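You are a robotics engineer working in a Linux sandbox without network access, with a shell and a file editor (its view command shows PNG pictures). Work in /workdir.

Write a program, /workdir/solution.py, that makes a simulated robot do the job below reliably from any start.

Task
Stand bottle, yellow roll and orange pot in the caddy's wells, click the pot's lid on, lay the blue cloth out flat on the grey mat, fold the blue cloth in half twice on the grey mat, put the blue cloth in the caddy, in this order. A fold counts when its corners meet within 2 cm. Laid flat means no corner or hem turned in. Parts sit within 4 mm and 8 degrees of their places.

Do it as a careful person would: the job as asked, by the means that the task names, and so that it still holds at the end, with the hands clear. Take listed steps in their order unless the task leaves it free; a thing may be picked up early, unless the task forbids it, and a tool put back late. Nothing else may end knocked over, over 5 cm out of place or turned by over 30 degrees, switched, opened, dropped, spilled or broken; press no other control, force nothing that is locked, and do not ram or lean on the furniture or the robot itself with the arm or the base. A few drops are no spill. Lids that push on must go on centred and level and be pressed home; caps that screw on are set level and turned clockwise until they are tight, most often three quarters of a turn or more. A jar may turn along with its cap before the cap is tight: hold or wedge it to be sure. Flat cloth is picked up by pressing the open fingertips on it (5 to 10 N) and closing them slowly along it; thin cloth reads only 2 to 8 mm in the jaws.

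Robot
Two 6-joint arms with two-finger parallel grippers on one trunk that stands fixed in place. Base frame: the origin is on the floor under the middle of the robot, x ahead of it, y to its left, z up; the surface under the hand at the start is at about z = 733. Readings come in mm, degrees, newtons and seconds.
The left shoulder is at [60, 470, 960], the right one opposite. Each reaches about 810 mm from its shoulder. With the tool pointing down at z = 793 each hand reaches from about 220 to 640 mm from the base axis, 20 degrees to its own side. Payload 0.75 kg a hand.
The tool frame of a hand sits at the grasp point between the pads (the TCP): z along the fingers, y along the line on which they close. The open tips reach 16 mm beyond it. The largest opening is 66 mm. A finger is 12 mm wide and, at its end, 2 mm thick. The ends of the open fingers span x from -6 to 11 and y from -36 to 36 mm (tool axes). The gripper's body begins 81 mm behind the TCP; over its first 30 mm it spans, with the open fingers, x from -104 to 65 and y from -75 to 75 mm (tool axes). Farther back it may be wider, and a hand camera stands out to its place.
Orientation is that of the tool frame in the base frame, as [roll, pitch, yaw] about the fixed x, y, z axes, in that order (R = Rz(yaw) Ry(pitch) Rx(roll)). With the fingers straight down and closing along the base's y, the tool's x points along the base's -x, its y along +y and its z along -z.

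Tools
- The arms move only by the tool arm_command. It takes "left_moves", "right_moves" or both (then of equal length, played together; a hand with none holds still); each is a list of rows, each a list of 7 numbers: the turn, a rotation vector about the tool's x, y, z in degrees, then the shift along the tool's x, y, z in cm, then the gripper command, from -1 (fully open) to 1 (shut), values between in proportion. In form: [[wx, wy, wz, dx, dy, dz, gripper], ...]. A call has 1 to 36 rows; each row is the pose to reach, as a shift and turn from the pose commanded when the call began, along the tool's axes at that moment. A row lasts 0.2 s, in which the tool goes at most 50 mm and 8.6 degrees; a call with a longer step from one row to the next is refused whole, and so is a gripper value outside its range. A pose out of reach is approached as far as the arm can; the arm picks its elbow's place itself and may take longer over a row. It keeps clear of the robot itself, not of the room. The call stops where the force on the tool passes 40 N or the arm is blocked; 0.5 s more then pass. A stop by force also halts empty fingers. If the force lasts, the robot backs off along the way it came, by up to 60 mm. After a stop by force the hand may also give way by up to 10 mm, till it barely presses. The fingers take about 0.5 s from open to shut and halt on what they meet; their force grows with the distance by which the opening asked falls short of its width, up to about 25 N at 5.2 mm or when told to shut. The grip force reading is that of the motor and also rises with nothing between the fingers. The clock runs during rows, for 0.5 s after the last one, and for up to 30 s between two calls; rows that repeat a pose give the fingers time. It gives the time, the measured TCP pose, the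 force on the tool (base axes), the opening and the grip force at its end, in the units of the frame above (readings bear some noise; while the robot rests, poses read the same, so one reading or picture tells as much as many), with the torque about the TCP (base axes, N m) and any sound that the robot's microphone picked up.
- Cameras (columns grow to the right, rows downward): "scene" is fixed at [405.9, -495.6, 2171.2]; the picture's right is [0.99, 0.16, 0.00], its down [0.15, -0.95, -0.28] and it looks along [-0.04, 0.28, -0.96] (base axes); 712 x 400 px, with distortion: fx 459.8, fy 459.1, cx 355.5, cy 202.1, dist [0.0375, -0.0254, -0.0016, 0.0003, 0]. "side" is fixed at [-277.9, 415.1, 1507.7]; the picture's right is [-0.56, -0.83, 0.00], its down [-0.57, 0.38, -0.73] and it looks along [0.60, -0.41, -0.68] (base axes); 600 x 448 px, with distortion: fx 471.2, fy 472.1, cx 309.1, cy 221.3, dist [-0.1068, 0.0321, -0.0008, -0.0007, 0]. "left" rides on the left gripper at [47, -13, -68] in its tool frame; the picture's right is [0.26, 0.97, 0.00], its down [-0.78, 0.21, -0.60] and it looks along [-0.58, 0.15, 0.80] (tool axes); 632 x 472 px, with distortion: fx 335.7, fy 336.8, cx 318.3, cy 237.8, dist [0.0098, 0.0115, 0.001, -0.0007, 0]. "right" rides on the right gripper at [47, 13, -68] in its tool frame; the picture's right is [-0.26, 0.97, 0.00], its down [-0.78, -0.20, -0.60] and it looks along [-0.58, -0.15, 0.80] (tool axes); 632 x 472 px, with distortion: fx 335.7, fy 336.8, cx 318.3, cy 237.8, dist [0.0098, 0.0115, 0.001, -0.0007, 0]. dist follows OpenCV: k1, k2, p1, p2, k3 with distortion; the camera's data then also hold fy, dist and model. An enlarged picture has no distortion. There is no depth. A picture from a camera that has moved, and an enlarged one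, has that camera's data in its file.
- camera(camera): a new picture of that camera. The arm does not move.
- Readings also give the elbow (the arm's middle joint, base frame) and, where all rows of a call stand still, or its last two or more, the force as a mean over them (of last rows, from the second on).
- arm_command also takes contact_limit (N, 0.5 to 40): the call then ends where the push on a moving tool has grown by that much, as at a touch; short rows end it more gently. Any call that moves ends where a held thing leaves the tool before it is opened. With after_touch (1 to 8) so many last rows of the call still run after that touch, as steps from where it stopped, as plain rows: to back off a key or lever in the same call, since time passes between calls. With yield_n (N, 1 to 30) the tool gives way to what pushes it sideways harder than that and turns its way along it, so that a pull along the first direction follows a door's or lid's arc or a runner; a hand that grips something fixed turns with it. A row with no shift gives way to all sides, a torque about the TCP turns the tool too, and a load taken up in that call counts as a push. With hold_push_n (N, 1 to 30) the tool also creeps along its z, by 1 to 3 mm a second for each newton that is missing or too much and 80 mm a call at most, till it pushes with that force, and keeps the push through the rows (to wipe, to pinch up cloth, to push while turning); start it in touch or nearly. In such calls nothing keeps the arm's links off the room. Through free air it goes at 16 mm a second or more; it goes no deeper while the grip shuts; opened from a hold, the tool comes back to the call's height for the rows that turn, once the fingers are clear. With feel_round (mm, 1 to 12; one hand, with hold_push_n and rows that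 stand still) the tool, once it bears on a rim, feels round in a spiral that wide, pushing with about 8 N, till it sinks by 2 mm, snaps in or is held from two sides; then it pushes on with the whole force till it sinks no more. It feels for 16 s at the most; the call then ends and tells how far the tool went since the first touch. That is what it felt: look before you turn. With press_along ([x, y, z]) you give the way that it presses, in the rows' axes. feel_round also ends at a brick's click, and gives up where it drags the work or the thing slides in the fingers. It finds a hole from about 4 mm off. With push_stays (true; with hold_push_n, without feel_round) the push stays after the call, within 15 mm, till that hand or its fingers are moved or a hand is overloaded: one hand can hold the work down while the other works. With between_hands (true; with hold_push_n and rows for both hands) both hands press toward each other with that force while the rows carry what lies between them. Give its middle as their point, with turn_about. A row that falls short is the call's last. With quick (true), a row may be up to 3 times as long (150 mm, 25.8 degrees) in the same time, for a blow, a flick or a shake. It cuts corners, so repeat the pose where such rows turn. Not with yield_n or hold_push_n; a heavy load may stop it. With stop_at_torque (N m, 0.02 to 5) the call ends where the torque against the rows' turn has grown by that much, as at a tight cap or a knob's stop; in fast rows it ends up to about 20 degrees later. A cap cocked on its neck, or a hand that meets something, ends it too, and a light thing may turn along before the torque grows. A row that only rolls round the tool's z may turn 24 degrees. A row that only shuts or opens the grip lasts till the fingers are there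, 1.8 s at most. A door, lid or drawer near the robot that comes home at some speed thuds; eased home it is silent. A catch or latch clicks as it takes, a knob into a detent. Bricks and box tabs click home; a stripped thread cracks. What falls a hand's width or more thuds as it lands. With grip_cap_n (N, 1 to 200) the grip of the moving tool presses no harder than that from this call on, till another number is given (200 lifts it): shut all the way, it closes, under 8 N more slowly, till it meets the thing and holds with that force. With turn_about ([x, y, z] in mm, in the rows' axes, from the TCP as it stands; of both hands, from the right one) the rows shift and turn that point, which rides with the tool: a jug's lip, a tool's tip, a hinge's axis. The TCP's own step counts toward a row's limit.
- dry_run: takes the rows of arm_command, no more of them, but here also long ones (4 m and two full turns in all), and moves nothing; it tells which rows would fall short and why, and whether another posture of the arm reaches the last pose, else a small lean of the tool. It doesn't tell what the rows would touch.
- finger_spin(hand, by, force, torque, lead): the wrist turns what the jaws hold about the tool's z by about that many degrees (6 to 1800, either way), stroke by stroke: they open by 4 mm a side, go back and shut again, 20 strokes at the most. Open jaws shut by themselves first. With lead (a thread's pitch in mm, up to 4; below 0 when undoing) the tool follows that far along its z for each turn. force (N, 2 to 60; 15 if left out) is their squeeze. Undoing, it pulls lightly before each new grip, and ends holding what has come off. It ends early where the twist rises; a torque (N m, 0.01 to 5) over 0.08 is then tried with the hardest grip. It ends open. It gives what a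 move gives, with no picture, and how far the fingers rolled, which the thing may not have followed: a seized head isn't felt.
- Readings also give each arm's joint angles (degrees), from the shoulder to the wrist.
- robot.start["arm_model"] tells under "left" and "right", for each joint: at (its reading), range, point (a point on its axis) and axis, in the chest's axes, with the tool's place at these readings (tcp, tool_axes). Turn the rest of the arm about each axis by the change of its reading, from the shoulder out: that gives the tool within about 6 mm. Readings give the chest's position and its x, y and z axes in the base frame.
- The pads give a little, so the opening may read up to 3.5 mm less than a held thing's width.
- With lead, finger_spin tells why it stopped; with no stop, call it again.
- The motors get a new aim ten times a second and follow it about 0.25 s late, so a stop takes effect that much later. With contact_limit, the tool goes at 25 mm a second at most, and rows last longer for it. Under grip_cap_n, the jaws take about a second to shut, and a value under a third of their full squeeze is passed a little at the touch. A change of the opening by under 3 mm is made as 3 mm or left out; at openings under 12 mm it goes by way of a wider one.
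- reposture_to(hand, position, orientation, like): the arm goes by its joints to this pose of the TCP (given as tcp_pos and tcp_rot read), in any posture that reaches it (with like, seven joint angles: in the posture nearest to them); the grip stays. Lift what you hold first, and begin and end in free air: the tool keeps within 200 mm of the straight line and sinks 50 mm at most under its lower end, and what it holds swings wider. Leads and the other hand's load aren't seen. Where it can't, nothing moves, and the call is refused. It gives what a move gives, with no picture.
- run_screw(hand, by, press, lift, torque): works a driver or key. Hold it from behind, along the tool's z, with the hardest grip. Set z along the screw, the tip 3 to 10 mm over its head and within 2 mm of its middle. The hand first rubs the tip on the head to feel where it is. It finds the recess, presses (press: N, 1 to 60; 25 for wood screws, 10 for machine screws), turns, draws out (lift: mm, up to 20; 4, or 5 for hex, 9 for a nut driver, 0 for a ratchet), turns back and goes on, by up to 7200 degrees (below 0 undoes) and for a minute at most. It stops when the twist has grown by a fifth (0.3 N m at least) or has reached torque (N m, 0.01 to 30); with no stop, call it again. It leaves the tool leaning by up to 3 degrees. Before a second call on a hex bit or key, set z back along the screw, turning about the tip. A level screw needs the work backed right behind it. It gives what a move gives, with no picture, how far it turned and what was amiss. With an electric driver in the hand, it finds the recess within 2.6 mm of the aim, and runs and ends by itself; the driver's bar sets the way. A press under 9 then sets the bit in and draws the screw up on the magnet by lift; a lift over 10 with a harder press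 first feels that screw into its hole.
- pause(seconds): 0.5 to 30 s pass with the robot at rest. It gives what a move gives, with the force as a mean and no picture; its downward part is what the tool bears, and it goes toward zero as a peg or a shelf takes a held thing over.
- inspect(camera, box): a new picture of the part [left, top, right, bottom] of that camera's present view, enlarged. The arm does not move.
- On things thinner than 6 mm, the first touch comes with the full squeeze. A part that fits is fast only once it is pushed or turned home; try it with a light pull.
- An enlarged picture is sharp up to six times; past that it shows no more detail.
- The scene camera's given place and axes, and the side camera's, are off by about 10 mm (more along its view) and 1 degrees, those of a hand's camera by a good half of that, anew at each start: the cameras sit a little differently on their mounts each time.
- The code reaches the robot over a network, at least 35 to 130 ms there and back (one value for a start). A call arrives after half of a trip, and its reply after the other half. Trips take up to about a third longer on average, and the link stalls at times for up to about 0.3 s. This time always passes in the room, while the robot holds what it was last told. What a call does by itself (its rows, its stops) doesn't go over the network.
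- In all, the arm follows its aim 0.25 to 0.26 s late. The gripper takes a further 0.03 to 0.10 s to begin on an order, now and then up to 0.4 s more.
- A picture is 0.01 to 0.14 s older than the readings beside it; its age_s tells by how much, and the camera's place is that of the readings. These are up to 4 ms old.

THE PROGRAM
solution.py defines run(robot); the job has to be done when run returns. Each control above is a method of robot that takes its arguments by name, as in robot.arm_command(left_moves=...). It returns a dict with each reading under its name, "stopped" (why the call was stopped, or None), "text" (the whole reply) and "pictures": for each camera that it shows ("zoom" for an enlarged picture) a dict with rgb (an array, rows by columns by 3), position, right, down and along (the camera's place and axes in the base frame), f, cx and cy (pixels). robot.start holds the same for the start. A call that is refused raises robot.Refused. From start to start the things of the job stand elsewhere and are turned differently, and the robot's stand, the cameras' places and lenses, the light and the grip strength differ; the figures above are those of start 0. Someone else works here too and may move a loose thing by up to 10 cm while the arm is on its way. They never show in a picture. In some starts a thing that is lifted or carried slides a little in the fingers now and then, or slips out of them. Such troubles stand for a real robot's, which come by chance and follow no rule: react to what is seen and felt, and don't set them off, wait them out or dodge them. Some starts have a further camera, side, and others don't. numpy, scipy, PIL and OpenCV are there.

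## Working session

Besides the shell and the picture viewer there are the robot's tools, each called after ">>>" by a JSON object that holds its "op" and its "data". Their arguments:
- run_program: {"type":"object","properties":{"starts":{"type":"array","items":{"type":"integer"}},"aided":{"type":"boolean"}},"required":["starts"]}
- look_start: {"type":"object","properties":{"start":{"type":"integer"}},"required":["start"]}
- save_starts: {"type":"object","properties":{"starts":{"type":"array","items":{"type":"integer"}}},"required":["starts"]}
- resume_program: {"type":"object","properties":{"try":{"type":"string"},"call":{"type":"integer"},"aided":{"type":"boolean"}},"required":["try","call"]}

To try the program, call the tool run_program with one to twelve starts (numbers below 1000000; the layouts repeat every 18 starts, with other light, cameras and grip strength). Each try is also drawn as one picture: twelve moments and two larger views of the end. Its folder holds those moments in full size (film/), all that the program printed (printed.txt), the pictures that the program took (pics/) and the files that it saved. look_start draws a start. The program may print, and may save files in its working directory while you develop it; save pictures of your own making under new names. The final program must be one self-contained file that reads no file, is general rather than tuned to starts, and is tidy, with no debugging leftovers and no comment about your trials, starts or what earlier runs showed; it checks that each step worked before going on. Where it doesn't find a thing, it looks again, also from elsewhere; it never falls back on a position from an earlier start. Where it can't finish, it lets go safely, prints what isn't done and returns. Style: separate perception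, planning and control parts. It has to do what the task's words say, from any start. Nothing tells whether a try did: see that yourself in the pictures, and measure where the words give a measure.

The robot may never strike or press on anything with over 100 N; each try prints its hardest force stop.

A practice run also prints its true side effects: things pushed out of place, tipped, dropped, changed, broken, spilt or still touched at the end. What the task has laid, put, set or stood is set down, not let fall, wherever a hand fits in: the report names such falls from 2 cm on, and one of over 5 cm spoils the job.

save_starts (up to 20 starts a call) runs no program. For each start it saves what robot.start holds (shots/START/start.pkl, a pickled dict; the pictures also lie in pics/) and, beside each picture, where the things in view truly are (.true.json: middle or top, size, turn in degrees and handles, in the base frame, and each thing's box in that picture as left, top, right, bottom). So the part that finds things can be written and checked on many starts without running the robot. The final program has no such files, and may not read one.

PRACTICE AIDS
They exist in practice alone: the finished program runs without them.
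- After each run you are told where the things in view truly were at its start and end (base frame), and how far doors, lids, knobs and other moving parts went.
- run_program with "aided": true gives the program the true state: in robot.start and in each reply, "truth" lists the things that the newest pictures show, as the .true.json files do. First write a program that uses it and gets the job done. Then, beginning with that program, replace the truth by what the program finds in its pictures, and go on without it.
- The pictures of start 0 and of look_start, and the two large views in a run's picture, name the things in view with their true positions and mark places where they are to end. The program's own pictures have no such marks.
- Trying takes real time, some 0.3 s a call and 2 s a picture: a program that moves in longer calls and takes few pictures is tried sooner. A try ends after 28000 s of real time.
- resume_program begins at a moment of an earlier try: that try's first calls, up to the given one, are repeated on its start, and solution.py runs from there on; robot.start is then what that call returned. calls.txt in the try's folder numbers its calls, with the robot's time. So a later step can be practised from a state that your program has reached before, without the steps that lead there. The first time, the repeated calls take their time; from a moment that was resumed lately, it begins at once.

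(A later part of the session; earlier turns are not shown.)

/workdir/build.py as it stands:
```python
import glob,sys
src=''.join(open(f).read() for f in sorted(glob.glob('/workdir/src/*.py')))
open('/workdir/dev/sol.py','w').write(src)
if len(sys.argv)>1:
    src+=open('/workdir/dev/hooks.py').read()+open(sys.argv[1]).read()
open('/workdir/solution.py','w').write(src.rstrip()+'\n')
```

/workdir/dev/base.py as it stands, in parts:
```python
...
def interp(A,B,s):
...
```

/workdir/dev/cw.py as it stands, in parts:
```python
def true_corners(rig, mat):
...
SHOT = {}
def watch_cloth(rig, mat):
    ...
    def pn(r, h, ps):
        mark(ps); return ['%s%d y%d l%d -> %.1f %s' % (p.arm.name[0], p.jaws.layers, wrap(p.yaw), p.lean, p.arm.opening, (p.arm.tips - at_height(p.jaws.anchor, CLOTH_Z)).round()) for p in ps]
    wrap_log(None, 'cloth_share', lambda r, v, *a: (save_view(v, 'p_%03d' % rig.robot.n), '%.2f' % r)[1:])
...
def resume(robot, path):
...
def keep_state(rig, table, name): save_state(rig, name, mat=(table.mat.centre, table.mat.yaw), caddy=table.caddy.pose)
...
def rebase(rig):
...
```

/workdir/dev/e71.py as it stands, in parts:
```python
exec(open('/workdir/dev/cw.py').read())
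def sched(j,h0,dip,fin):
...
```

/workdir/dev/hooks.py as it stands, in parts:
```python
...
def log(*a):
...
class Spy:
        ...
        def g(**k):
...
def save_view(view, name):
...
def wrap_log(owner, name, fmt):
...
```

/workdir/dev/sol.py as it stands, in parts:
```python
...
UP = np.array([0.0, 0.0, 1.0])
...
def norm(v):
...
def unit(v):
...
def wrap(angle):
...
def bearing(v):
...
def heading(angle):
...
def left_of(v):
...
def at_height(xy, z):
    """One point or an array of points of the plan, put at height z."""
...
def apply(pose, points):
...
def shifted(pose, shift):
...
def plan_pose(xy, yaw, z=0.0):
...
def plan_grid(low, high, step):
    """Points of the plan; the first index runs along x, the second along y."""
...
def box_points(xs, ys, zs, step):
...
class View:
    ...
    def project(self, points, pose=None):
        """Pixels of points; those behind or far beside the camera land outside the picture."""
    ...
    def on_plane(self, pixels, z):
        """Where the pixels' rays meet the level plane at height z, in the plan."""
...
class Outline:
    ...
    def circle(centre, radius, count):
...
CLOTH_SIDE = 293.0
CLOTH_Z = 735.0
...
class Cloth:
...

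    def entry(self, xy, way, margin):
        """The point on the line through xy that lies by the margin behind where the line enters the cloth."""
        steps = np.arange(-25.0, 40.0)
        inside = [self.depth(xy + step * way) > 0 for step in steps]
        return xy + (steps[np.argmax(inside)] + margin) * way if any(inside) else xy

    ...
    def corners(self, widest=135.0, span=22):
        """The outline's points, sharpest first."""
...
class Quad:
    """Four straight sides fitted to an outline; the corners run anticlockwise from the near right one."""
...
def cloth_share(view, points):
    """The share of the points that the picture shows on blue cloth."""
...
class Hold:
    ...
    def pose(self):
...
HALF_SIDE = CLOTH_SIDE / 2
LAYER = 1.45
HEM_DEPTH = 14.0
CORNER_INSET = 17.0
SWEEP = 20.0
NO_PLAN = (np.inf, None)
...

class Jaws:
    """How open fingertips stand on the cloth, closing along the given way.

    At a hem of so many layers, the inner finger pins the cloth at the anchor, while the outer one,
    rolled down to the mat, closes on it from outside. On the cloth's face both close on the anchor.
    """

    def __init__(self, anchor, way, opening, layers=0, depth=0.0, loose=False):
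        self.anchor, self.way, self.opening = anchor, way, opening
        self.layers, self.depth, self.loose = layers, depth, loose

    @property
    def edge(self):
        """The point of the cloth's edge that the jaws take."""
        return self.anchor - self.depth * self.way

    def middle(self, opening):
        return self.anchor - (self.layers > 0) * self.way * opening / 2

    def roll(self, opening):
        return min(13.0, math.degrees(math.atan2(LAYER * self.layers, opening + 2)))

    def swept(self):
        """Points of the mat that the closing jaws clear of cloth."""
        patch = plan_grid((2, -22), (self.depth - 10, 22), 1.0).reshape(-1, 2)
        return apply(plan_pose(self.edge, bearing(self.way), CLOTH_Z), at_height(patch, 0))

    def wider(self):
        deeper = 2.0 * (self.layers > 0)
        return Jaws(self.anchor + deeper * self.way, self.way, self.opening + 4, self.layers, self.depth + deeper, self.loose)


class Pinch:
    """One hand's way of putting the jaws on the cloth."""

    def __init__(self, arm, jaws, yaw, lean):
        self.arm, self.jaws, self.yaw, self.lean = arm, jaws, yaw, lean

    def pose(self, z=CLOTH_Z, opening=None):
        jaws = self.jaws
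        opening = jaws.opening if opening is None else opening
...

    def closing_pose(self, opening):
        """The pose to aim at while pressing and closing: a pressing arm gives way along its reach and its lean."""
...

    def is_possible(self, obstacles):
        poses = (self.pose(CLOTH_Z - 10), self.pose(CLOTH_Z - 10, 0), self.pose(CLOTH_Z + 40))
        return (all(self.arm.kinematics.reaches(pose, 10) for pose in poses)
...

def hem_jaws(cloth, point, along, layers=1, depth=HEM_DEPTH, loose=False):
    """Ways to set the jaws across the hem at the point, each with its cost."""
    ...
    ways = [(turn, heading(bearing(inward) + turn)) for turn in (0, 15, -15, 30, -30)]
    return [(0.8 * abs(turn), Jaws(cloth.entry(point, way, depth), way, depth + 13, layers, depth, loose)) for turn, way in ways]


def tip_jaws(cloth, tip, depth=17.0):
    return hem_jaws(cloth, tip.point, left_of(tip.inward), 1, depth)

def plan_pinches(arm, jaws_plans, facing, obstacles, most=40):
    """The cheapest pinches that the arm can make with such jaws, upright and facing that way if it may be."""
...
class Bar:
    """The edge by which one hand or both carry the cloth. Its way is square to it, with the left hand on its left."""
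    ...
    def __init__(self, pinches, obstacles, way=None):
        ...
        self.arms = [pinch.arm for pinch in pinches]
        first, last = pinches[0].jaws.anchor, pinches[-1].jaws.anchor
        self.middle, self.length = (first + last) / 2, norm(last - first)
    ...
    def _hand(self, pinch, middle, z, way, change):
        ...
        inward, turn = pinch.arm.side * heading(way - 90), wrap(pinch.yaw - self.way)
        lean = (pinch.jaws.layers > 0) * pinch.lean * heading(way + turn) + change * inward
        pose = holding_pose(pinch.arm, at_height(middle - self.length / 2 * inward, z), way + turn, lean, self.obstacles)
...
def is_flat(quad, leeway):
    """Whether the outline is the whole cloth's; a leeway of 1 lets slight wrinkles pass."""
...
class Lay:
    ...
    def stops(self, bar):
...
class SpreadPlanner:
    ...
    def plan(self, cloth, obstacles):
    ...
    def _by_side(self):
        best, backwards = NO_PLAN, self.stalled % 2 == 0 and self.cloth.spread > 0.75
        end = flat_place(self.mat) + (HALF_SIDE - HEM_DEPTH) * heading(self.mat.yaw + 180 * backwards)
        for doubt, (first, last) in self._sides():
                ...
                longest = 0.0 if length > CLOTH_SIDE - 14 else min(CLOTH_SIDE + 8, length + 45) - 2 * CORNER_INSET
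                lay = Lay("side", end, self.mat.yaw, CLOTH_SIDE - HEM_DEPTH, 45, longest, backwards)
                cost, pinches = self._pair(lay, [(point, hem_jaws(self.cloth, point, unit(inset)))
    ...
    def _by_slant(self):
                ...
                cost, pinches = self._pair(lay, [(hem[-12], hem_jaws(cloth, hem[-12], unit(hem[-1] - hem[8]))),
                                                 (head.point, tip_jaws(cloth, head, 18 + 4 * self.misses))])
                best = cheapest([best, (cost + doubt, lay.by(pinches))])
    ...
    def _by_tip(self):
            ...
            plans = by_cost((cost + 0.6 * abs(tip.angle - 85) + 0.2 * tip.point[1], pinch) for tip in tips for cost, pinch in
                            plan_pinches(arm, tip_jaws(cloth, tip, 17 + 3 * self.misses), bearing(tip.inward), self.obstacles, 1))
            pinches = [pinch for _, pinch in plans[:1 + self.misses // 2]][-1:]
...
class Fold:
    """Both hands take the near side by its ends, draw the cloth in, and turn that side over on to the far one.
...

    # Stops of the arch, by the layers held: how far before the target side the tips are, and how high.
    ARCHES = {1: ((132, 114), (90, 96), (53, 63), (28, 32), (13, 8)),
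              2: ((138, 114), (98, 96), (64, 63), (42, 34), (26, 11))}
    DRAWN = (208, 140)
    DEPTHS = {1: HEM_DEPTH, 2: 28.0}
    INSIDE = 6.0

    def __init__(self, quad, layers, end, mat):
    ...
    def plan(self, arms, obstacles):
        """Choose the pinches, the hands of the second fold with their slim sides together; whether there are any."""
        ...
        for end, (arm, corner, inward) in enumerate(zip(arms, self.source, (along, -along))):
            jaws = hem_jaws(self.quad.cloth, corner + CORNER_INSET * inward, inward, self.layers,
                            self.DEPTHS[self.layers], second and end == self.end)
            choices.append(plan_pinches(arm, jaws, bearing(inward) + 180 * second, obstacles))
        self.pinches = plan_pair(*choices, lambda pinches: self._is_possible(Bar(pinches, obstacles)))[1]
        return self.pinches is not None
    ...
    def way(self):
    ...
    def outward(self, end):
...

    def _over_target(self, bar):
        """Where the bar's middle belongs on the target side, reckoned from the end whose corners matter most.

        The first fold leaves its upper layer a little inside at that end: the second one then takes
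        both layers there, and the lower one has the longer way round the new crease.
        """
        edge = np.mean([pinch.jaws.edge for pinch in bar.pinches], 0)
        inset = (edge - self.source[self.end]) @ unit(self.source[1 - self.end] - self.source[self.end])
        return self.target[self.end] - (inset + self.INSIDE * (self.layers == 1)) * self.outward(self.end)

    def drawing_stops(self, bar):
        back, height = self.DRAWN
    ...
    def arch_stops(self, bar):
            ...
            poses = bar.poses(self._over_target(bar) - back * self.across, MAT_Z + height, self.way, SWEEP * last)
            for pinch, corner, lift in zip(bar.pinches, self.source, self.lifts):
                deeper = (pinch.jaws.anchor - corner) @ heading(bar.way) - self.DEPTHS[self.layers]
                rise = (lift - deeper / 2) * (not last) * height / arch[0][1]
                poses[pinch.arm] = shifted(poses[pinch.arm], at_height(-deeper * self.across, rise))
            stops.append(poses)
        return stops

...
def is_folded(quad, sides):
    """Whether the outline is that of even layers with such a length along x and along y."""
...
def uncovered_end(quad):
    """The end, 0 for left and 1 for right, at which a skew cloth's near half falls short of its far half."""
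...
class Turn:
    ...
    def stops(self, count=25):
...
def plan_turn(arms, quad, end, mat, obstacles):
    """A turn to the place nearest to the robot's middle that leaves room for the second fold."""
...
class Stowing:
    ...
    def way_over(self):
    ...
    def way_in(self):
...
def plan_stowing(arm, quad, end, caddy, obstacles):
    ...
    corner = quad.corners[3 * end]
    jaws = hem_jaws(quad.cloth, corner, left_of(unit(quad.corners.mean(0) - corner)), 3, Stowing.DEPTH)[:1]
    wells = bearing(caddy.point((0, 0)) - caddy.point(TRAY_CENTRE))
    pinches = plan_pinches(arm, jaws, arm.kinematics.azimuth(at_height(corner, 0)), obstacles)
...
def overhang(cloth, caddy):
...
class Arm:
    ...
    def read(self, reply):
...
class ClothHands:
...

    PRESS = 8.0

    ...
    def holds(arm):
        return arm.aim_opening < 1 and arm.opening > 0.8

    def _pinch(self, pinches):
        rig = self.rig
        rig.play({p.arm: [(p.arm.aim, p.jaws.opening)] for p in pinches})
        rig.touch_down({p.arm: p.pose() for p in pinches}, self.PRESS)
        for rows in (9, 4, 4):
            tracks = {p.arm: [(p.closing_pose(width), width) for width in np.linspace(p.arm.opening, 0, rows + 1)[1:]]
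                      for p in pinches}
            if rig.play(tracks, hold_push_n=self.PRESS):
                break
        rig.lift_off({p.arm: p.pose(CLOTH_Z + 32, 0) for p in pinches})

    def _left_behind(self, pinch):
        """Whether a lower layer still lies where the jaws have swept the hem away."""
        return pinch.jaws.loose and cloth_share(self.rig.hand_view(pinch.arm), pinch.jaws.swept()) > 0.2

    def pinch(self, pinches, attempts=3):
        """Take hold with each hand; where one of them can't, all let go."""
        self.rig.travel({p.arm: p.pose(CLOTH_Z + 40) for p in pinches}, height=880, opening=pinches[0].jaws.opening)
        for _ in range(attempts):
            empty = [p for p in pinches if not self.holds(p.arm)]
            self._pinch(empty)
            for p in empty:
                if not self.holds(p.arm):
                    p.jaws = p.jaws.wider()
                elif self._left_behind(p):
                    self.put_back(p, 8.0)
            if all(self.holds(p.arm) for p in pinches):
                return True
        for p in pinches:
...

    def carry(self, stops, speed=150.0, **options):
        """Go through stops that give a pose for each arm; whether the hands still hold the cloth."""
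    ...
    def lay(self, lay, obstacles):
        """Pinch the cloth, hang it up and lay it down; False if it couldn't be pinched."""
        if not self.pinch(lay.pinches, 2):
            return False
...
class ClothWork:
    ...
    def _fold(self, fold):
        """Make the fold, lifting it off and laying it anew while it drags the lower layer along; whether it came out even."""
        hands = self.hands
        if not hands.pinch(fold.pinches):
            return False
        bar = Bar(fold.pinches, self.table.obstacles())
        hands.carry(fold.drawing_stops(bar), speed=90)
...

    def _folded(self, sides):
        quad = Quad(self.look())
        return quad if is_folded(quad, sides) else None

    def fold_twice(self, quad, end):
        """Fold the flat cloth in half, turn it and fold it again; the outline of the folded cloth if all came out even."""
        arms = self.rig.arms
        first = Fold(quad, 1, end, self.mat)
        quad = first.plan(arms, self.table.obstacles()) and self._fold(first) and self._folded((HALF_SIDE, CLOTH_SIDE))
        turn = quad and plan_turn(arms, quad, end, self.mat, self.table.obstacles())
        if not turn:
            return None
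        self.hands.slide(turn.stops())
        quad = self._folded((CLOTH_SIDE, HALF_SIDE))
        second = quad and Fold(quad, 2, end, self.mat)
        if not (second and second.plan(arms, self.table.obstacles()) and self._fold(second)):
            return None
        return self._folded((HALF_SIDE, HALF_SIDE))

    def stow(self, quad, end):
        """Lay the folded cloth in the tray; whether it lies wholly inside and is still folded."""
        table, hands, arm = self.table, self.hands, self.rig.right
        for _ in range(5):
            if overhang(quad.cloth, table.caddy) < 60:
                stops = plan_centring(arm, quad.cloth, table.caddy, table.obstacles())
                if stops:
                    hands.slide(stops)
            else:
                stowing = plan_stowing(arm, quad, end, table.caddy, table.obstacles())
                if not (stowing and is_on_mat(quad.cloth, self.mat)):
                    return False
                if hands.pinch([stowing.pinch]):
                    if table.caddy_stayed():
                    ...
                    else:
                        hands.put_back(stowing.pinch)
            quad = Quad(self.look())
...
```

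View /workdir/pics/m.png

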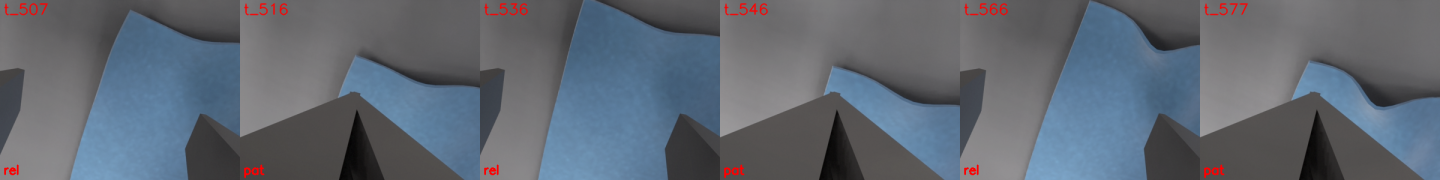

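```bash
cd /workdir; cp -r src src_bak6; python3 - <<'E'
import re
p='src/45_cloth_planning.py'; s=open(p).read()
s=s.replace("""LAYER = 1.45
HEM_DEPTH = 14.0
CORNER_INSET = 17.0
""","""FLAP = 14.0
HEM_DEPTH = 18.0
CORNER_INSET = 16.0
""")
a=s.index("class Jaws:"); b=s.index("class Pinch:")
s=s[:a]+'''class Jaws:
    """How the fingertips take the cloth at a point of its edge, closing along the given way.

    The inner finger pins the cloth at the anchor. The outer one, rolled down to the mat, meets the edge
    and then rises with it, so that the hem stands up between the pads as a flap and makes no loop.
    """

    THICKNESS = 2.3

    def __init__(self, edge, way, depth):
        self.edge, self.way, self.depth = edge, way, depth
        self.anchor, self.opening = edge + depth * way, depth + 13

    @property
    def held(self):
        """The point of the cloth that comes to be at the fingertips."""
        return self.edge + FLAP * self.way

    def middle(self, opening):
        return self.anchor - self.way * opening / 2

    def level(self, opening):
        """The roll that has one finger on the cloth and the other on the mat."""
        return min(13.0, math.degrees(math.atan2(self.THICKNESS, opening + 2)))

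    def roll(self, opening):
        return np.interp(self.depth - opening, (2, 7, self.depth - 7, self.depth),
                         (self.level(max(opening, self.depth - 2)), -6, -6, 6))

    def swept(self):
        """Points of the mat that are bare once the hem has been lifted and drawn back."""
        patch = plan_grid((-12, -22), (6, 22), 1.0).reshape(-1, 2)
        return apply(plan_pose(self.anchor, bearing(self.way), CLOTH_Z), at_height(patch, 0))


class WadJaws(Jaws):
    """Jaws that gather the closed corner of the folded cloth whole."""

    THICKNESS = 4.35

    @property
    def held(self):
        return self.anchor

    def roll(self, opening):
        return self.level(opening)


'''+s[b:]
s=s.replace("""    def is_possible(self, obstacles):
        poses = (self.pose(CLOTH_Z - 10)""","""    def lifted_pose(self):
        return shifted(self.pose(CLOTH_Z + 42, 0), at_height(22 * self.jaws.way, 0))

    def is_possible(self, obstacles):
        poses = (self.pose(CLOTH_Z - 10)""")
s=s.replace("def hem_jaws(cloth, point, along, layers=1, depth=HEM_DEPTH, loose=False):","def hem_jaws(cloth, point, along, depth=HEM_DEPTH):")
s=s.replace("Jaws(cloth.entry(point, way, depth), way, depth + 13, layers, depth, loose))","Jaws(cloth.entry(point, way), way, depth))")
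s=s.replace("""def tip_jaws(cloth, tip, depth=17.0):
    return hem_jaws(cloth, tip.point, left_of(tip.inward), 1, depth)""","""def tip_jaws(cloth, tip, misses):
    return hem_jaws(cloth, tip.point, left_of(tip.inward), HEM_DEPTH + 1 + 3 * misses)""")
s=s.replace("tip_jaws(cloth, head, 18 + 4 * self.misses)","tip_jaws(cloth, head, self.misses)").replace("tip_jaws(cloth, tip, 17 + 3 * self.misses)","tip_jaws(cloth, tip, self.misses)")
s=s.replace("first, last = pinches[0].jaws.anchor, pinches[-1].jaws.anchor","first, last = pinches[0].jaws.held, pinches[-1].jaws.held")
s=s.replace("lean = (pinch.jaws.layers > 0) * pinch.lean * heading(way + turn)","lean = pinch.lean * heading(way + turn)")
s=s.replace("(HALF_SIDE - HEM_DEPTH) * heading","(HALF_SIDE - FLAP) * heading").replace("CLOTH_SIDE - HEM_DEPTH, 45","CLOTH_SIDE - FLAP, 45")
s=s.replace("""    # Stops of the arch, by the layers held: how far before the target side the tips are, and how high.
    ARCHES = {1: ((132, 114), (90, 96), (53, 63), (28, 32), (13, 8)),
              2: ((138, 114), (98, 96), (64, 63), (42, 34), (26, 11))}
    DRAWN = (208, 140)
    DEPTHS = {1: HEM_DEPTH, 2: 28.0}
    INSIDE = 6.0
""","""    # Stops of the arch, by the layers held: how far before the target side the tips are, and how high.
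    ARCHES = {1: ((132, 114), (90, 96), (53, 63), (28, 32), (13, 8)),
              2: ((132, 118), (90, 99), (53, 66), (28, 35), (14, 11))}
    DRAWN = (208, 140)
    INSIDE = 2.0
""")
s=s.replace("""            jaws = hem_jaws(self.quad.cloth, corner + CORNER_INSET * inward, inward, self.layers,
                            self.DEPTHS[self.layers], second and end == self.end)
            choices.append(plan_pinches(arm, jaws, bearing(inward) + 180 * second, obstacles))
""","""            jaws = hem_jaws(self.quad.cloth, corner + CORNER_INSET * inward, inward)
            pinches = plan_pinches(arm, jaws, bearing(inward) + 180 * second, obstacles)
            choices.append([(cost * (2 if end == self.end else 1), pinch) for cost, pinch in pinches])
""")
a=s.index("    def _over_target(self, bar):"); b=s.index("    def drawing_stops")
s=s[:a]+'''    def _over_target(self, bar):
        """Where the bar's middle belongs on the target side; the second fold is reckoned from its open end alone."""
        edge = np.mean([pinch.jaws.edge for pinch in bar.pinches], 0)
        places = [self.target[end] - (edge - self.source[end]) @ unit(self.source[1 - end] - self.source[end]) * self.outward(end)
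                  for end in (0, 1)]
        return places[self.end] if self.layers == 2 else np.mean(places, 0) - self.INSIDE * self.outward(self.end)

'''+s[b:]
s=s.replace("""            for pinch, corner, lift in zip(bar.pinches, self.source, self.lifts):
                deeper = (pinch.jaws.anchor - corner) @ heading(bar.way) - self.DEPTHS[self.layers]
                rise = (lift - deeper / 2) * (not last) * height / arch[0][1]
                poses[pinch.arm] = shifted(poses[pinch.arm], at_height(-deeper * self.across, rise))
            stops.append(poses)
""","""            rises = self.lifts * (not last) * height / arch[0][1]
            stops.append({arm: shifted(poses[arm], rise * UP) for arm, rise in zip(bar.arms, rises)})
""")
s=s.replace("""    jaws = hem_jaws(quad.cloth, corner, left_of(unit(quad.corners.mean(0) - corner)), 3, Stowing.DEPTH)[:1]
""","""    inward = unit(quad.corners.mean(0) - corner)
    jaws = [(0.0, WadJaws(quad.cloth.entry(corner, inward), inward, Stowing.DEPTH))]
""")
open(p,'w').write(s)

p='src/30_cloth_sight.py'; s=open(p).read()
s=s.replace('''    def entry(self, xy, way, margin):
        """The point on the line through xy that lies by the margin behind where the line enters the cloth."""''','''    def entry(self, xy, way):
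        """Where the line through xy enters the cloth."""''').replace("xy + (steps[np.argmax(inside)] + margin) * way","xy + steps[np.argmax(inside)] * way")
open(p,'w').write(s)

p='src/80_cloth.py'; s=open(p).read()
s=s.replace("PRESS = 8.0","PRESS = 6.5").replace("arm.opening > 0.8","arm.opening > 0.6")
a=s.index("    def _pinch(self"); b=s.index("    def carry(")
s=s[:a]+'''    def _pinch(self, pinches):
        rig = self.rig
        rig.travel({p.arm: p.pose(CLOTH_Z + 40) for p in pinches}, height=880, opening=pinches[0].jaws.opening)
        rig.play({p.arm: [(p.arm.aim, p.jaws.opening)] for p in pinches})
        rig.touch_down({p.arm: p.pose() for p in pinches}, self.PRESS)
        for rows in (9, 4, 4):
            tracks = {p.arm: [(p.closing_pose(width), width) for width in np.linspace(p.arm.opening, 0, rows + 1)[1:]]
                      for p in pinches}
            if rig.play(tracks, hold_push_n=self.PRESS):
                break
        rig.lift_off({p.arm: p.lifted_pose() for p in pinches})

    def pinch(self, pinches, layered=None):
        """Take hold with each hand, the layered pinch leaving no layer behind; where that fails, all let go."""
        self._pinch(pinches)
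        held = all(self.holds(p.arm) for p in pinches)
        if held and layered:
            held = cloth_share(self.rig.hand_view(layered.arm), layered.jaws.swept()) < 0.3
        if not held:
            self.put_back(pinches)
        return held

    def put_back(self, pinches):
        self.rig.move({p.arm: shifted(p.pose(CLOTH_Z + 4, 0), at_height(p.jaws.held - p.jaws.anchor, 0)) for p in pinches},
                      speed=60, pressing=True)
        self.release([p.arm for p in pinches], -unit(sum(p.jaws.way for p in pinches) + 1e-6))

'''+s[b:]
s=s.replace("self.pinch(lay.pinches, 2)","self.pinch(lay.pinches)").replace("hands.put_back(stowing.pinch)","hands.put_back([stowing.pinch])")
s=s.replace('''        hands = self.hands
        if not hands.pinch(fold.pinches):
            return False
        bar = Bar(fold.pinches''','''        hands = self.hands
        bar = Bar(fold.pinches''')
a=s.index("    def _folded(self"); b=s.index("    def stow(self, quad")
s=s[:a]+'''    def _folded(self, sides):
        quad = Quad(self.look())
        return quad if is_folded(quad, sides) else None

    def fold(self, quad, layers, end):
        """Fold the near half on to the far one; the new outline if the layers came out even."""
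        for _ in range(4):
            fold = Fold(quad, layers, end, self.mat)
            if not fold.plan(self.rig.arms, self.table.obstacles()):
                return None
            if self.hands.pinch(fold.pinches, fold.pinches[end] if layers == 2 else None):
                self._fold(fold)
                return self._folded((HALF_SIDE, CLOTH_SIDE / layers))
            quad = Quad(self.look())
            if not (is_flat(quad, 1.0) if layers == 1 else is_folded(quad, (CLOTH_SIDE, HALF_SIDE))):
                return None
        return None

    def turn(self, quad, end):
        turn = plan_turn(self.rig.arms, quad, end, self.mat, self.table.obstacles())
        if not turn:
            return None
        self.hands.slide(turn.stops())
        return self._folded((CLOTH_SIDE, HALF_SIDE))

    def fold_twice(self, quad, end):
        """Fold the flat cloth in half, turn it and fold it again; the outline of the folded cloth if all came out even."""
        quad = self.fold(quad, 1, end)
        quad = quad and self.turn(quad, end)
        return quad and self.fold(quad, 2, end)

'''+s[b:]
open(p,'w').write(s)

p='dev/cw.py'; s=open(p).read()
s=s.replace("'%s%d y%d l%d -> %.1f %s' % (p.arm.name[0], p.jaws.layers, wrap(p.yaw), p.lean, p.arm.opening, (p.arm.tips - at_height(p.jaws.anchor, CLOTH_Z)).round())","'%s y%d l%d -> %.1f' % (p.arm.name[0], wrap(p.yaw), p.lean, p.arm.opening)")
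s+='''
def plan_shot(rig,mat,lo,hi,tag,name=None):
    v=rig.close_up(box_points((lo[0],hi[0]),(lo[1],hi[1]),(735,735),1000)); P=plan_grid(lo,hi,.6); px=v.project(at_height(P,738)).astype(np.float32)
    save_view(v,'w_%03d'%rig.robot.n)
    im=np.ascontiguousarray(cv2.remap(v.rgb,px[...,0],px[...,1],cv2.INTER_CUBIC)[::-1,::-1,::-1]).clip(0,255).astype(np.uint8)
    C=true_corners(rig,mat)[0]
    for q in ([] if C is None else C):
        q=v.on_plane(v.project(q),738); cv2.circle(im,(int((hi[1]-q[1])/.6),int((hi[0]-q[0])/.6)),2,(0,0,255),-1)
    cv2.putText(im,tag,(5,im.shape[0]-8),0,.6,(0,0,255),2); cv2.imwrite('t_%03d.png'%rig.robot.n,im); return C
'''
open(p,'w').write(s)
E
cat > dev/multi.py <<'E'
exec(open('/workdir/dev/cw.py').read())
import json
_run=run; _cal=calibrate; TURNS=12; ROUNDS=3
def rec(kind,**k):
    with open('rec.jsonl','a') as f: f.write(json.dumps(dict(kind=kind,n=SHOT['rig'].robot.n,round=SHOT.get('round'),**{a:np.asarray(b).round(1).tolist() if isinstance(b,np.ndarray) else b for a,b in k.items()}))+'\n')
def run(robot):
    robot=Spy(robot); g=globals(); t0=time.time()
    def cal(rig):
        mat=_cal(rig); watch_cloth(rig,mat); SHOT['rig']=rig; SHOT['M']=mat; return mat
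    g['calibrate']=cal
    TC=lambda: true_corners(SHOT['rig'],SHOT['M'])[0]
    def look_rec(w,kind,**k):
        q=Quad(w.look()); rec(kind,C=TC(),quad=q.corners,view=SHOT['name'],blunt=q.blunt,wav=float(q.waviness),**k); return q
    old=Fold.aim_again
    def aim(s,cloth):
        was=s.target.copy(); old(s,cloth); log('     aim',(s.target-was).round().tolist()); os.remove('a_%s.png'%SHOT['name'])
        rec('drawn',C=TC(),target=s.target,tips=np.array([a.tips for a in SHOT['rig'].arms]),open=[a.opening for a in SHOT['rig'].arms])
    Fold.aim_again=aim
    wrap_log(None,'find_corner',lambda r,v,*a:save_view(v,'c_%03d'%robot.n))
    wrap_log(ClothWork,'_follow',lambda r,w,f,bar:(robot.n,r.tolist(),f.lifts))
    rel=ClothHands.release
    def release(h,arms,along,*a):
        f=SHOT.pop('fold',None)
        if f:
            c=f.target.mean(0); hw=norm(f.target[0]-f.target[1])/2+35
            C=plan_shot(h.rig,SHOT['M'],c-(180,hw),c+(40,hw),'held'); rec('held',C=C,target=f.target,tips=np.array([a.tips for a in arms]),lifts=f.lifts,layers=f.layers,view='w_%03d'%robot.n)
        rel(h,arms,along,*a)
    ClothHands.release=release
    fo=ClothWork._fold
    def _fold(w,f): SHOT['fold']=f; return fo(w,f)
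    ClothWork._fold=_fold
    def folded(w,sides):
        kind={(HALF_SIDE,CLOTH_SIDE):'fold1',(CLOTH_SIDE,HALF_SIDE):'turned'}.get(sides,'fold2')
        q=look_rec(w,kind); C=TC(); d=np.sort([norm(a-b) for a,b in itertools.combinations(C,2)]); gap=d[-1] if kind=='fold2' else d[1]
        log('RESULT',kind,'%.0f'%gap,'judged',is_folded(q,sides)); return q if gap<(35 if kind=='fold2' else 26) else None
    ClothWork._folded=folded
    st=ClothHands.stow
    def stow(h,s):
        def T(tag): h.rig.robot.camera(camera='scene'); rec(tag,C=TC(),tips=s.pinch.arm.tips,way=s.way)
        if h.carry(s.way_over(),speed=120):
            T('hanging'); h.carry(s.way_in(),speed=70,pressing=True); T('in')
        h.release([s.pinch.arm],heading(s.way),4.0); T('let')
    ClothHands.stow=stow
    def pack(w):
        for n in range(ROUNDS):
            SHOT['round']=n; SHOT['folding']=0; keep_state(w.rig,w.table,'heap%d'%n); q=w.spread(TURNS); keep_state(w.rig,w.table,'flat%d'%n); SHOT['folding']=1
            end=uncovered_end(q); rec('flat',C=TC(),quad=q.corners,end=end,view=SHOT['name']); q=w.fold_twice(q,end)
            if q:
                keep_state(w.rig,w.table,'folded%d'%n); r=w.stow(q,end); q=look_rec(w,'stowed',caddy=w.table.caddy.pose,ok=bool(r))
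                log('RESULT stow %.0f'%max(norm(a-b) for a,b in itertools.combinations(TC(),2)),r,'overhang %.0f'%overhang(q.cloth,w.table.caddy))
            if time.time()-t0>2300: break
    ClothWork.pack=pack
    pc=pack_caddy
    def pk(*a):
        try: pc(*a)
        except Exception:
            import traceback; log(traceback.format_exc()); raise
    g['pack_caddy']=pk
    _run(robot); log('END',robot.n,round(time.time()-t0))
E
cat > dev/e72.py <<'E'
exec(open('/workdir/dev/multi.py').read())
def pack_caddy(rig,undone):
    SHOT['rig']=rig; rebase(rig); SHOT['work'].pack()
_multi=run
def run(robot):
    rig,mat,table,work=resume(robot,'/workdir/runs/078_start40/flat0.pkl'); SHOT['M']=mat; SHOT['work']=work; g=globals(); g['ROUNDS']=1
    g['Spy']=lambda r:rig.robot; g['Rig']=lambda r:rig
    _multi(robot)
E
python3 build.py dev/e72.py; grep -n -E 'layers|loose|wider|DEPTHS' dev/sol.py | cut -c1-140
```

```text
1200:    def loose(self):
1573:    # Stops of the arch, by the layers held: how far before the target side the tips are, and how high.
1579:    def __init__(self, quad, layers, end, mat):
1580:        self.quad, self.layers, self.end = quad, layers, end
1588:        along, choices, second = unit(self.source[1] - self.source[0]), [], self.layers == 2
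1612:        return places[self.end] if self.layers == 2 else np.mean(places, 0) - self.INSIDE * self.outward(self.end)
1620:        arch, stops = self.ARCHES[self.layers], []
1647:    """Whether the outline is that of even layers with such a length along x and along y."""
1720:    """One hand takes the folded cloth by the corner where all layers join, and draws it in over a corner of the tray.
1722:    The layers line up as they trail, and the rims open out the side corners.
2285:        if hold.loose:
2333:        self._let_go(hold, part_opening(hold.part) + 8 * hold.loose)
2560:    def fold(self, quad, layers, end):
2561:        """Fold the near half on to the far one; the new outline if the layers came out even."""
2563:            fold = Fold(quad, layers, end, self.mat)
2566:            if self.hands.pinch(fold.pinches, fold.pinches[end] if layers == 2 else None):
2568:                return self._folded((HALF_SIDE, CLOTH_SIDE / layers))
2570:            if not (is_flat(quad, 1.0) if layers == 1 else is_folded(quad, (CLOTH_SIDE, HALF_SIDE))):
```

>>> {"op": "resume_program", "data": {"try": "078_start40", "call": 487, "aided": true}}

```text
start 40: the program ran to its end; ended at 677 s after 72 calls; force stops 0; side effects: none; picture: runs/096_start40/film.png
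truly, at the start (base frame, mm): caddy middle [445.0, -421.0, 745.0], turned 124.0 degrees; small cleaner bottle middle [378.0, 152.0, 782.0], turned -74.0 degrees; bag roll middle [413.0, 332.0, 772.0], turned -99.0 degrees; shard pot middle [305.0, 357.0, 760.0], turned 19.0 degrees; shard pot lid middle [272.0, 181.0, 743.0], turned -93.0 degrees; blue cloth middle [563.0, 232.0, 749.0], its own corners [[578.0, 329.0, 731.0], [577.0, 238.0, 731.0], [502.0, 91.0, 734.0], [646.0, 225.0, 732.0]], 27% lying open; grey mat top [425.0, -71.0, 733.0], turned -90.0 degrees; caddy top [474.0, -402.0, 734.0], turned 124.0 degrees
truly, at the end (base frame, mm): caddy middle [445.0, -421.0, 745.0], turned 124.0 degrees; small cleaner bottle middle [403.0, -535.0, 786.0], turned -1.0 degrees; bag roll middle [320.0, -411.0, 776.0], turned -117.0 degrees; shard pot middle [360.0, -471.0, 764.0], turned -17.0 degrees; shard pot lid middle [360.0, -471.0, 801.0], turned -71.0 degrees; blue cloth middle [444.0, -9.0, 736.0], its own corners [[288.0, -53.0, 734.0], [579.0, -98.0, 734.0], [579.0, -95.0, 736.0], [297.0, -56.0, 747.0]], 49% lying open; grey mat top [425.0, -71.0, 733.0], turned -90.0 degrees; caddy top [474.0, -401.0, 734.0], turned 124.0 degrees
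```

```bash
cd /workdir; d=$(ls -d runs/*/ | tail -1); sed -e 's/len \[.*gaps/gaps/' $d/log.txt | cut -c1-200; grep -E 'hanging|"in"|"let"' $d/rec.jsonl;  python3 montage.py pics/m.png 4 380 $d/t_*.png $(ls $d/a_*.png | tail -n +2)
```

```text
saved heap0 at call 490 real 3
LOOK 493 0.98 spread 1.01 diam 417 len [296. 289. 295. 294.] skew 2 blunt [2.3 2.3 0.6 2. ] wav 3.6 c [ 15. -14.]
saved flat0 at call 493 real 6
     ._pinch l y-89 l4 -> 1.5 r y90 l0 -> 1.5
LOOK 504 0.72 spread 0.38 diam 313 gaps [292. 389. 252. 246. 374. 287.] [[454, -221, 734], [446, 70, 741], [246, 70, 885], [247, -216, 877]]
     aim [[-5.0, 5.0], [2.0, 5.0]]
     ._follow 507 [[0.0, -1.0], [0.5, 0.0]] [0. 0.]
     ._follow 510 [[0.0, -1.0], [6.5, 3.0]] [0. 0.]
LOOK 516 0.52 spread 0.51 diam 332 gaps [296. 295.  15.   5. 290. 289.] [[461, -225, 734], [448, 70, 734], [444, 69, 736], [448, -219, 739]]
RESULT fold1 15 judged True
LOOK 530 0.51 spread 0.51 diam 333 gaps [296. 296.  14.   4. 291. 290.] [[294, -67, 734], [590, -93, 734], [590, -90, 736], [301, -55, 738]]
RESULT turned 14 judged True
     ._pinch l y84 l-20 -> 2.7 r y-95 l-8 -> 1.1
     .cloth_share 0.71
LOOK 544 0.51 spread 0.50 diam 325 gaps [294. 293.  13.   4. 287. 286.] [[296, -54, 734], [588, -93, 734], [588, -89, 736], [303, -57, 744]]
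     ._pinch l y82 l-20 -> 2.3 r y-97 l-4 -> 1.5
     .cloth_share 0.65
LOOK 559 0.49 spread 0.49 diam 326 gaps [294. 294.  16.   4. 285. 285.] [[294, -49, 734], [586, -93, 734], [586, -90, 736], [303, -52, 747]]
559 The caddy is packed
END 559 153
```

View /workdir/pics/m.png

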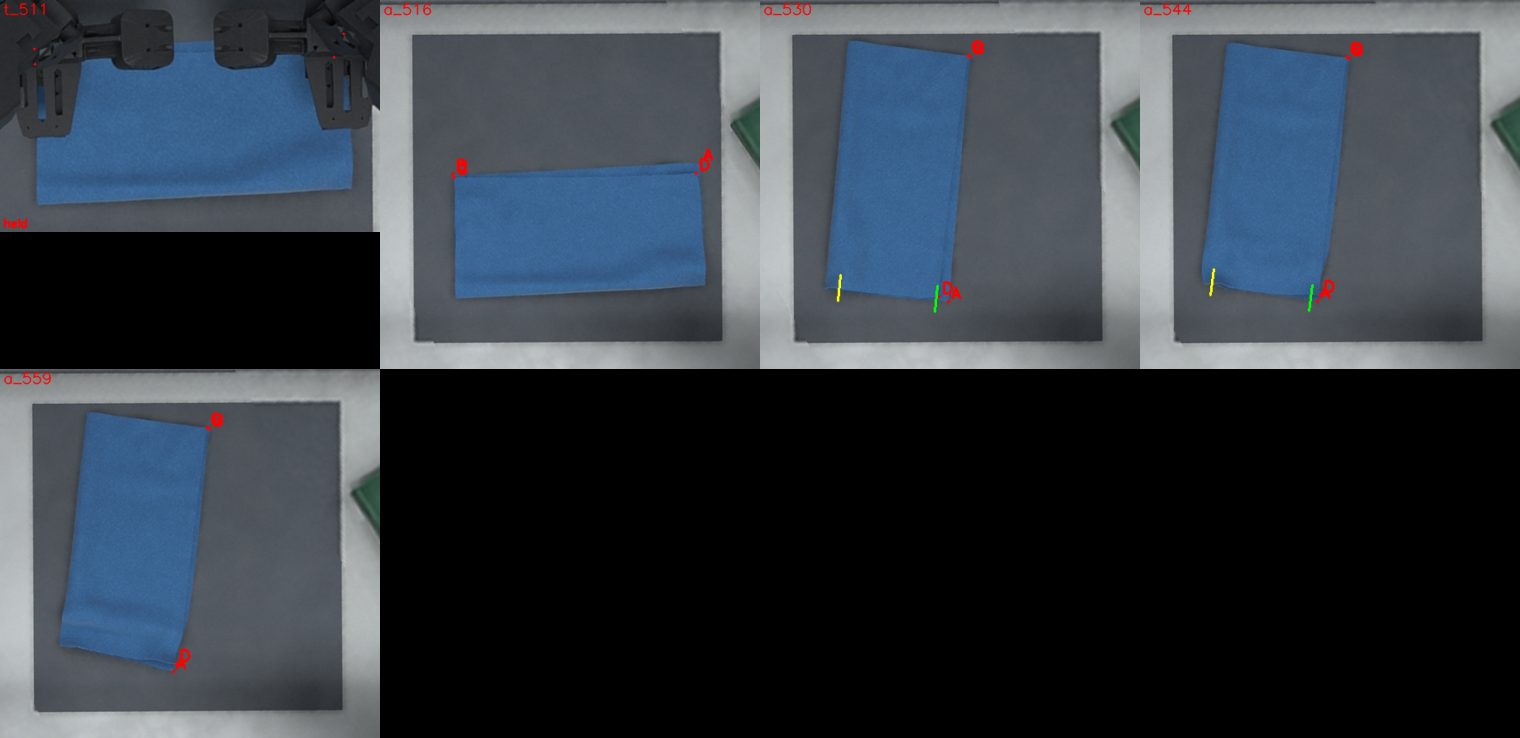

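```bash
cd /workdir; d=runs/096_start40; python3 montage.py pics/m.png 2 560 $d/p_*.png
```

```text
(no output)
```

View /workdir/pics/m.png

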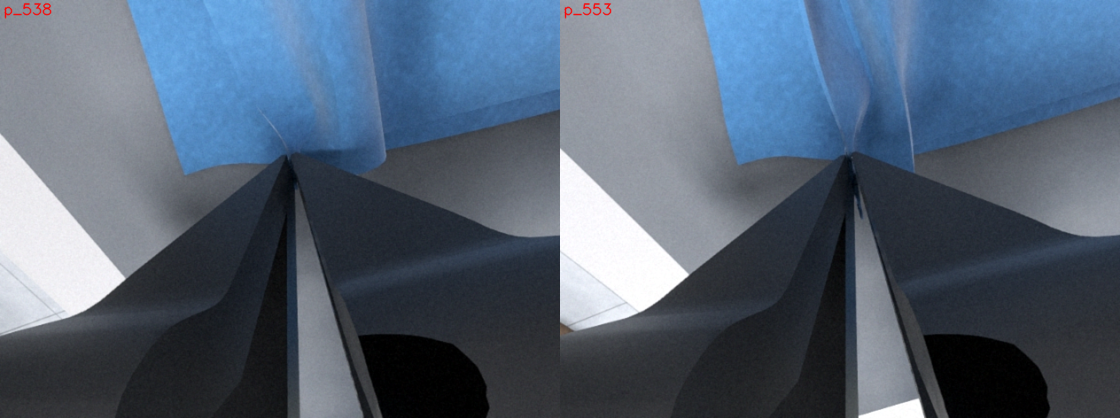

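```bash
cd /workdir && ls && wc -l src/* && cat build.py && ls runs | tail -5
```

```text
build.py
cl.sh
dev
last.sh
m2.sh
montage.py
pics
runs
seq.sh
shots
solution.py
sp.sh
src
src_bak1
src_bak2
src_bak3
src_bak4
src_bak5
src_bak6
start0
    31 src/00_head.py
   208 src/10_geometry.py
   176 src/20_views.py
    49 src/22_colour.py
   170 src/25_calibration.py
   236 src/27_parts.py
   160 src/30_cloth_sight.py
   193 src/40_planning.py
   557 src/45_cloth_planning.py
   222 src/50_control.py
    62 src/60_setup.py
   329 src/70_parts.py
   229 src/80_cloth.py
    43 src/90_job.py
  2665 total
import glob,sys
src=''.join(open(f).read() for f in sorted(glob.glob('/workdir/src/*.py')))
open('/workdir/dev/sol.py','w').write(src)
if len(sys.argv)>1:
    src+=open('/workdir/dev/hooks.py').read()+open(sys.argv[1]).read()
open('/workdir/solution.py','w').write(src.rstrip()+'\n')
092_start40
093_start40
094_start40
095_start40
096_start40
```

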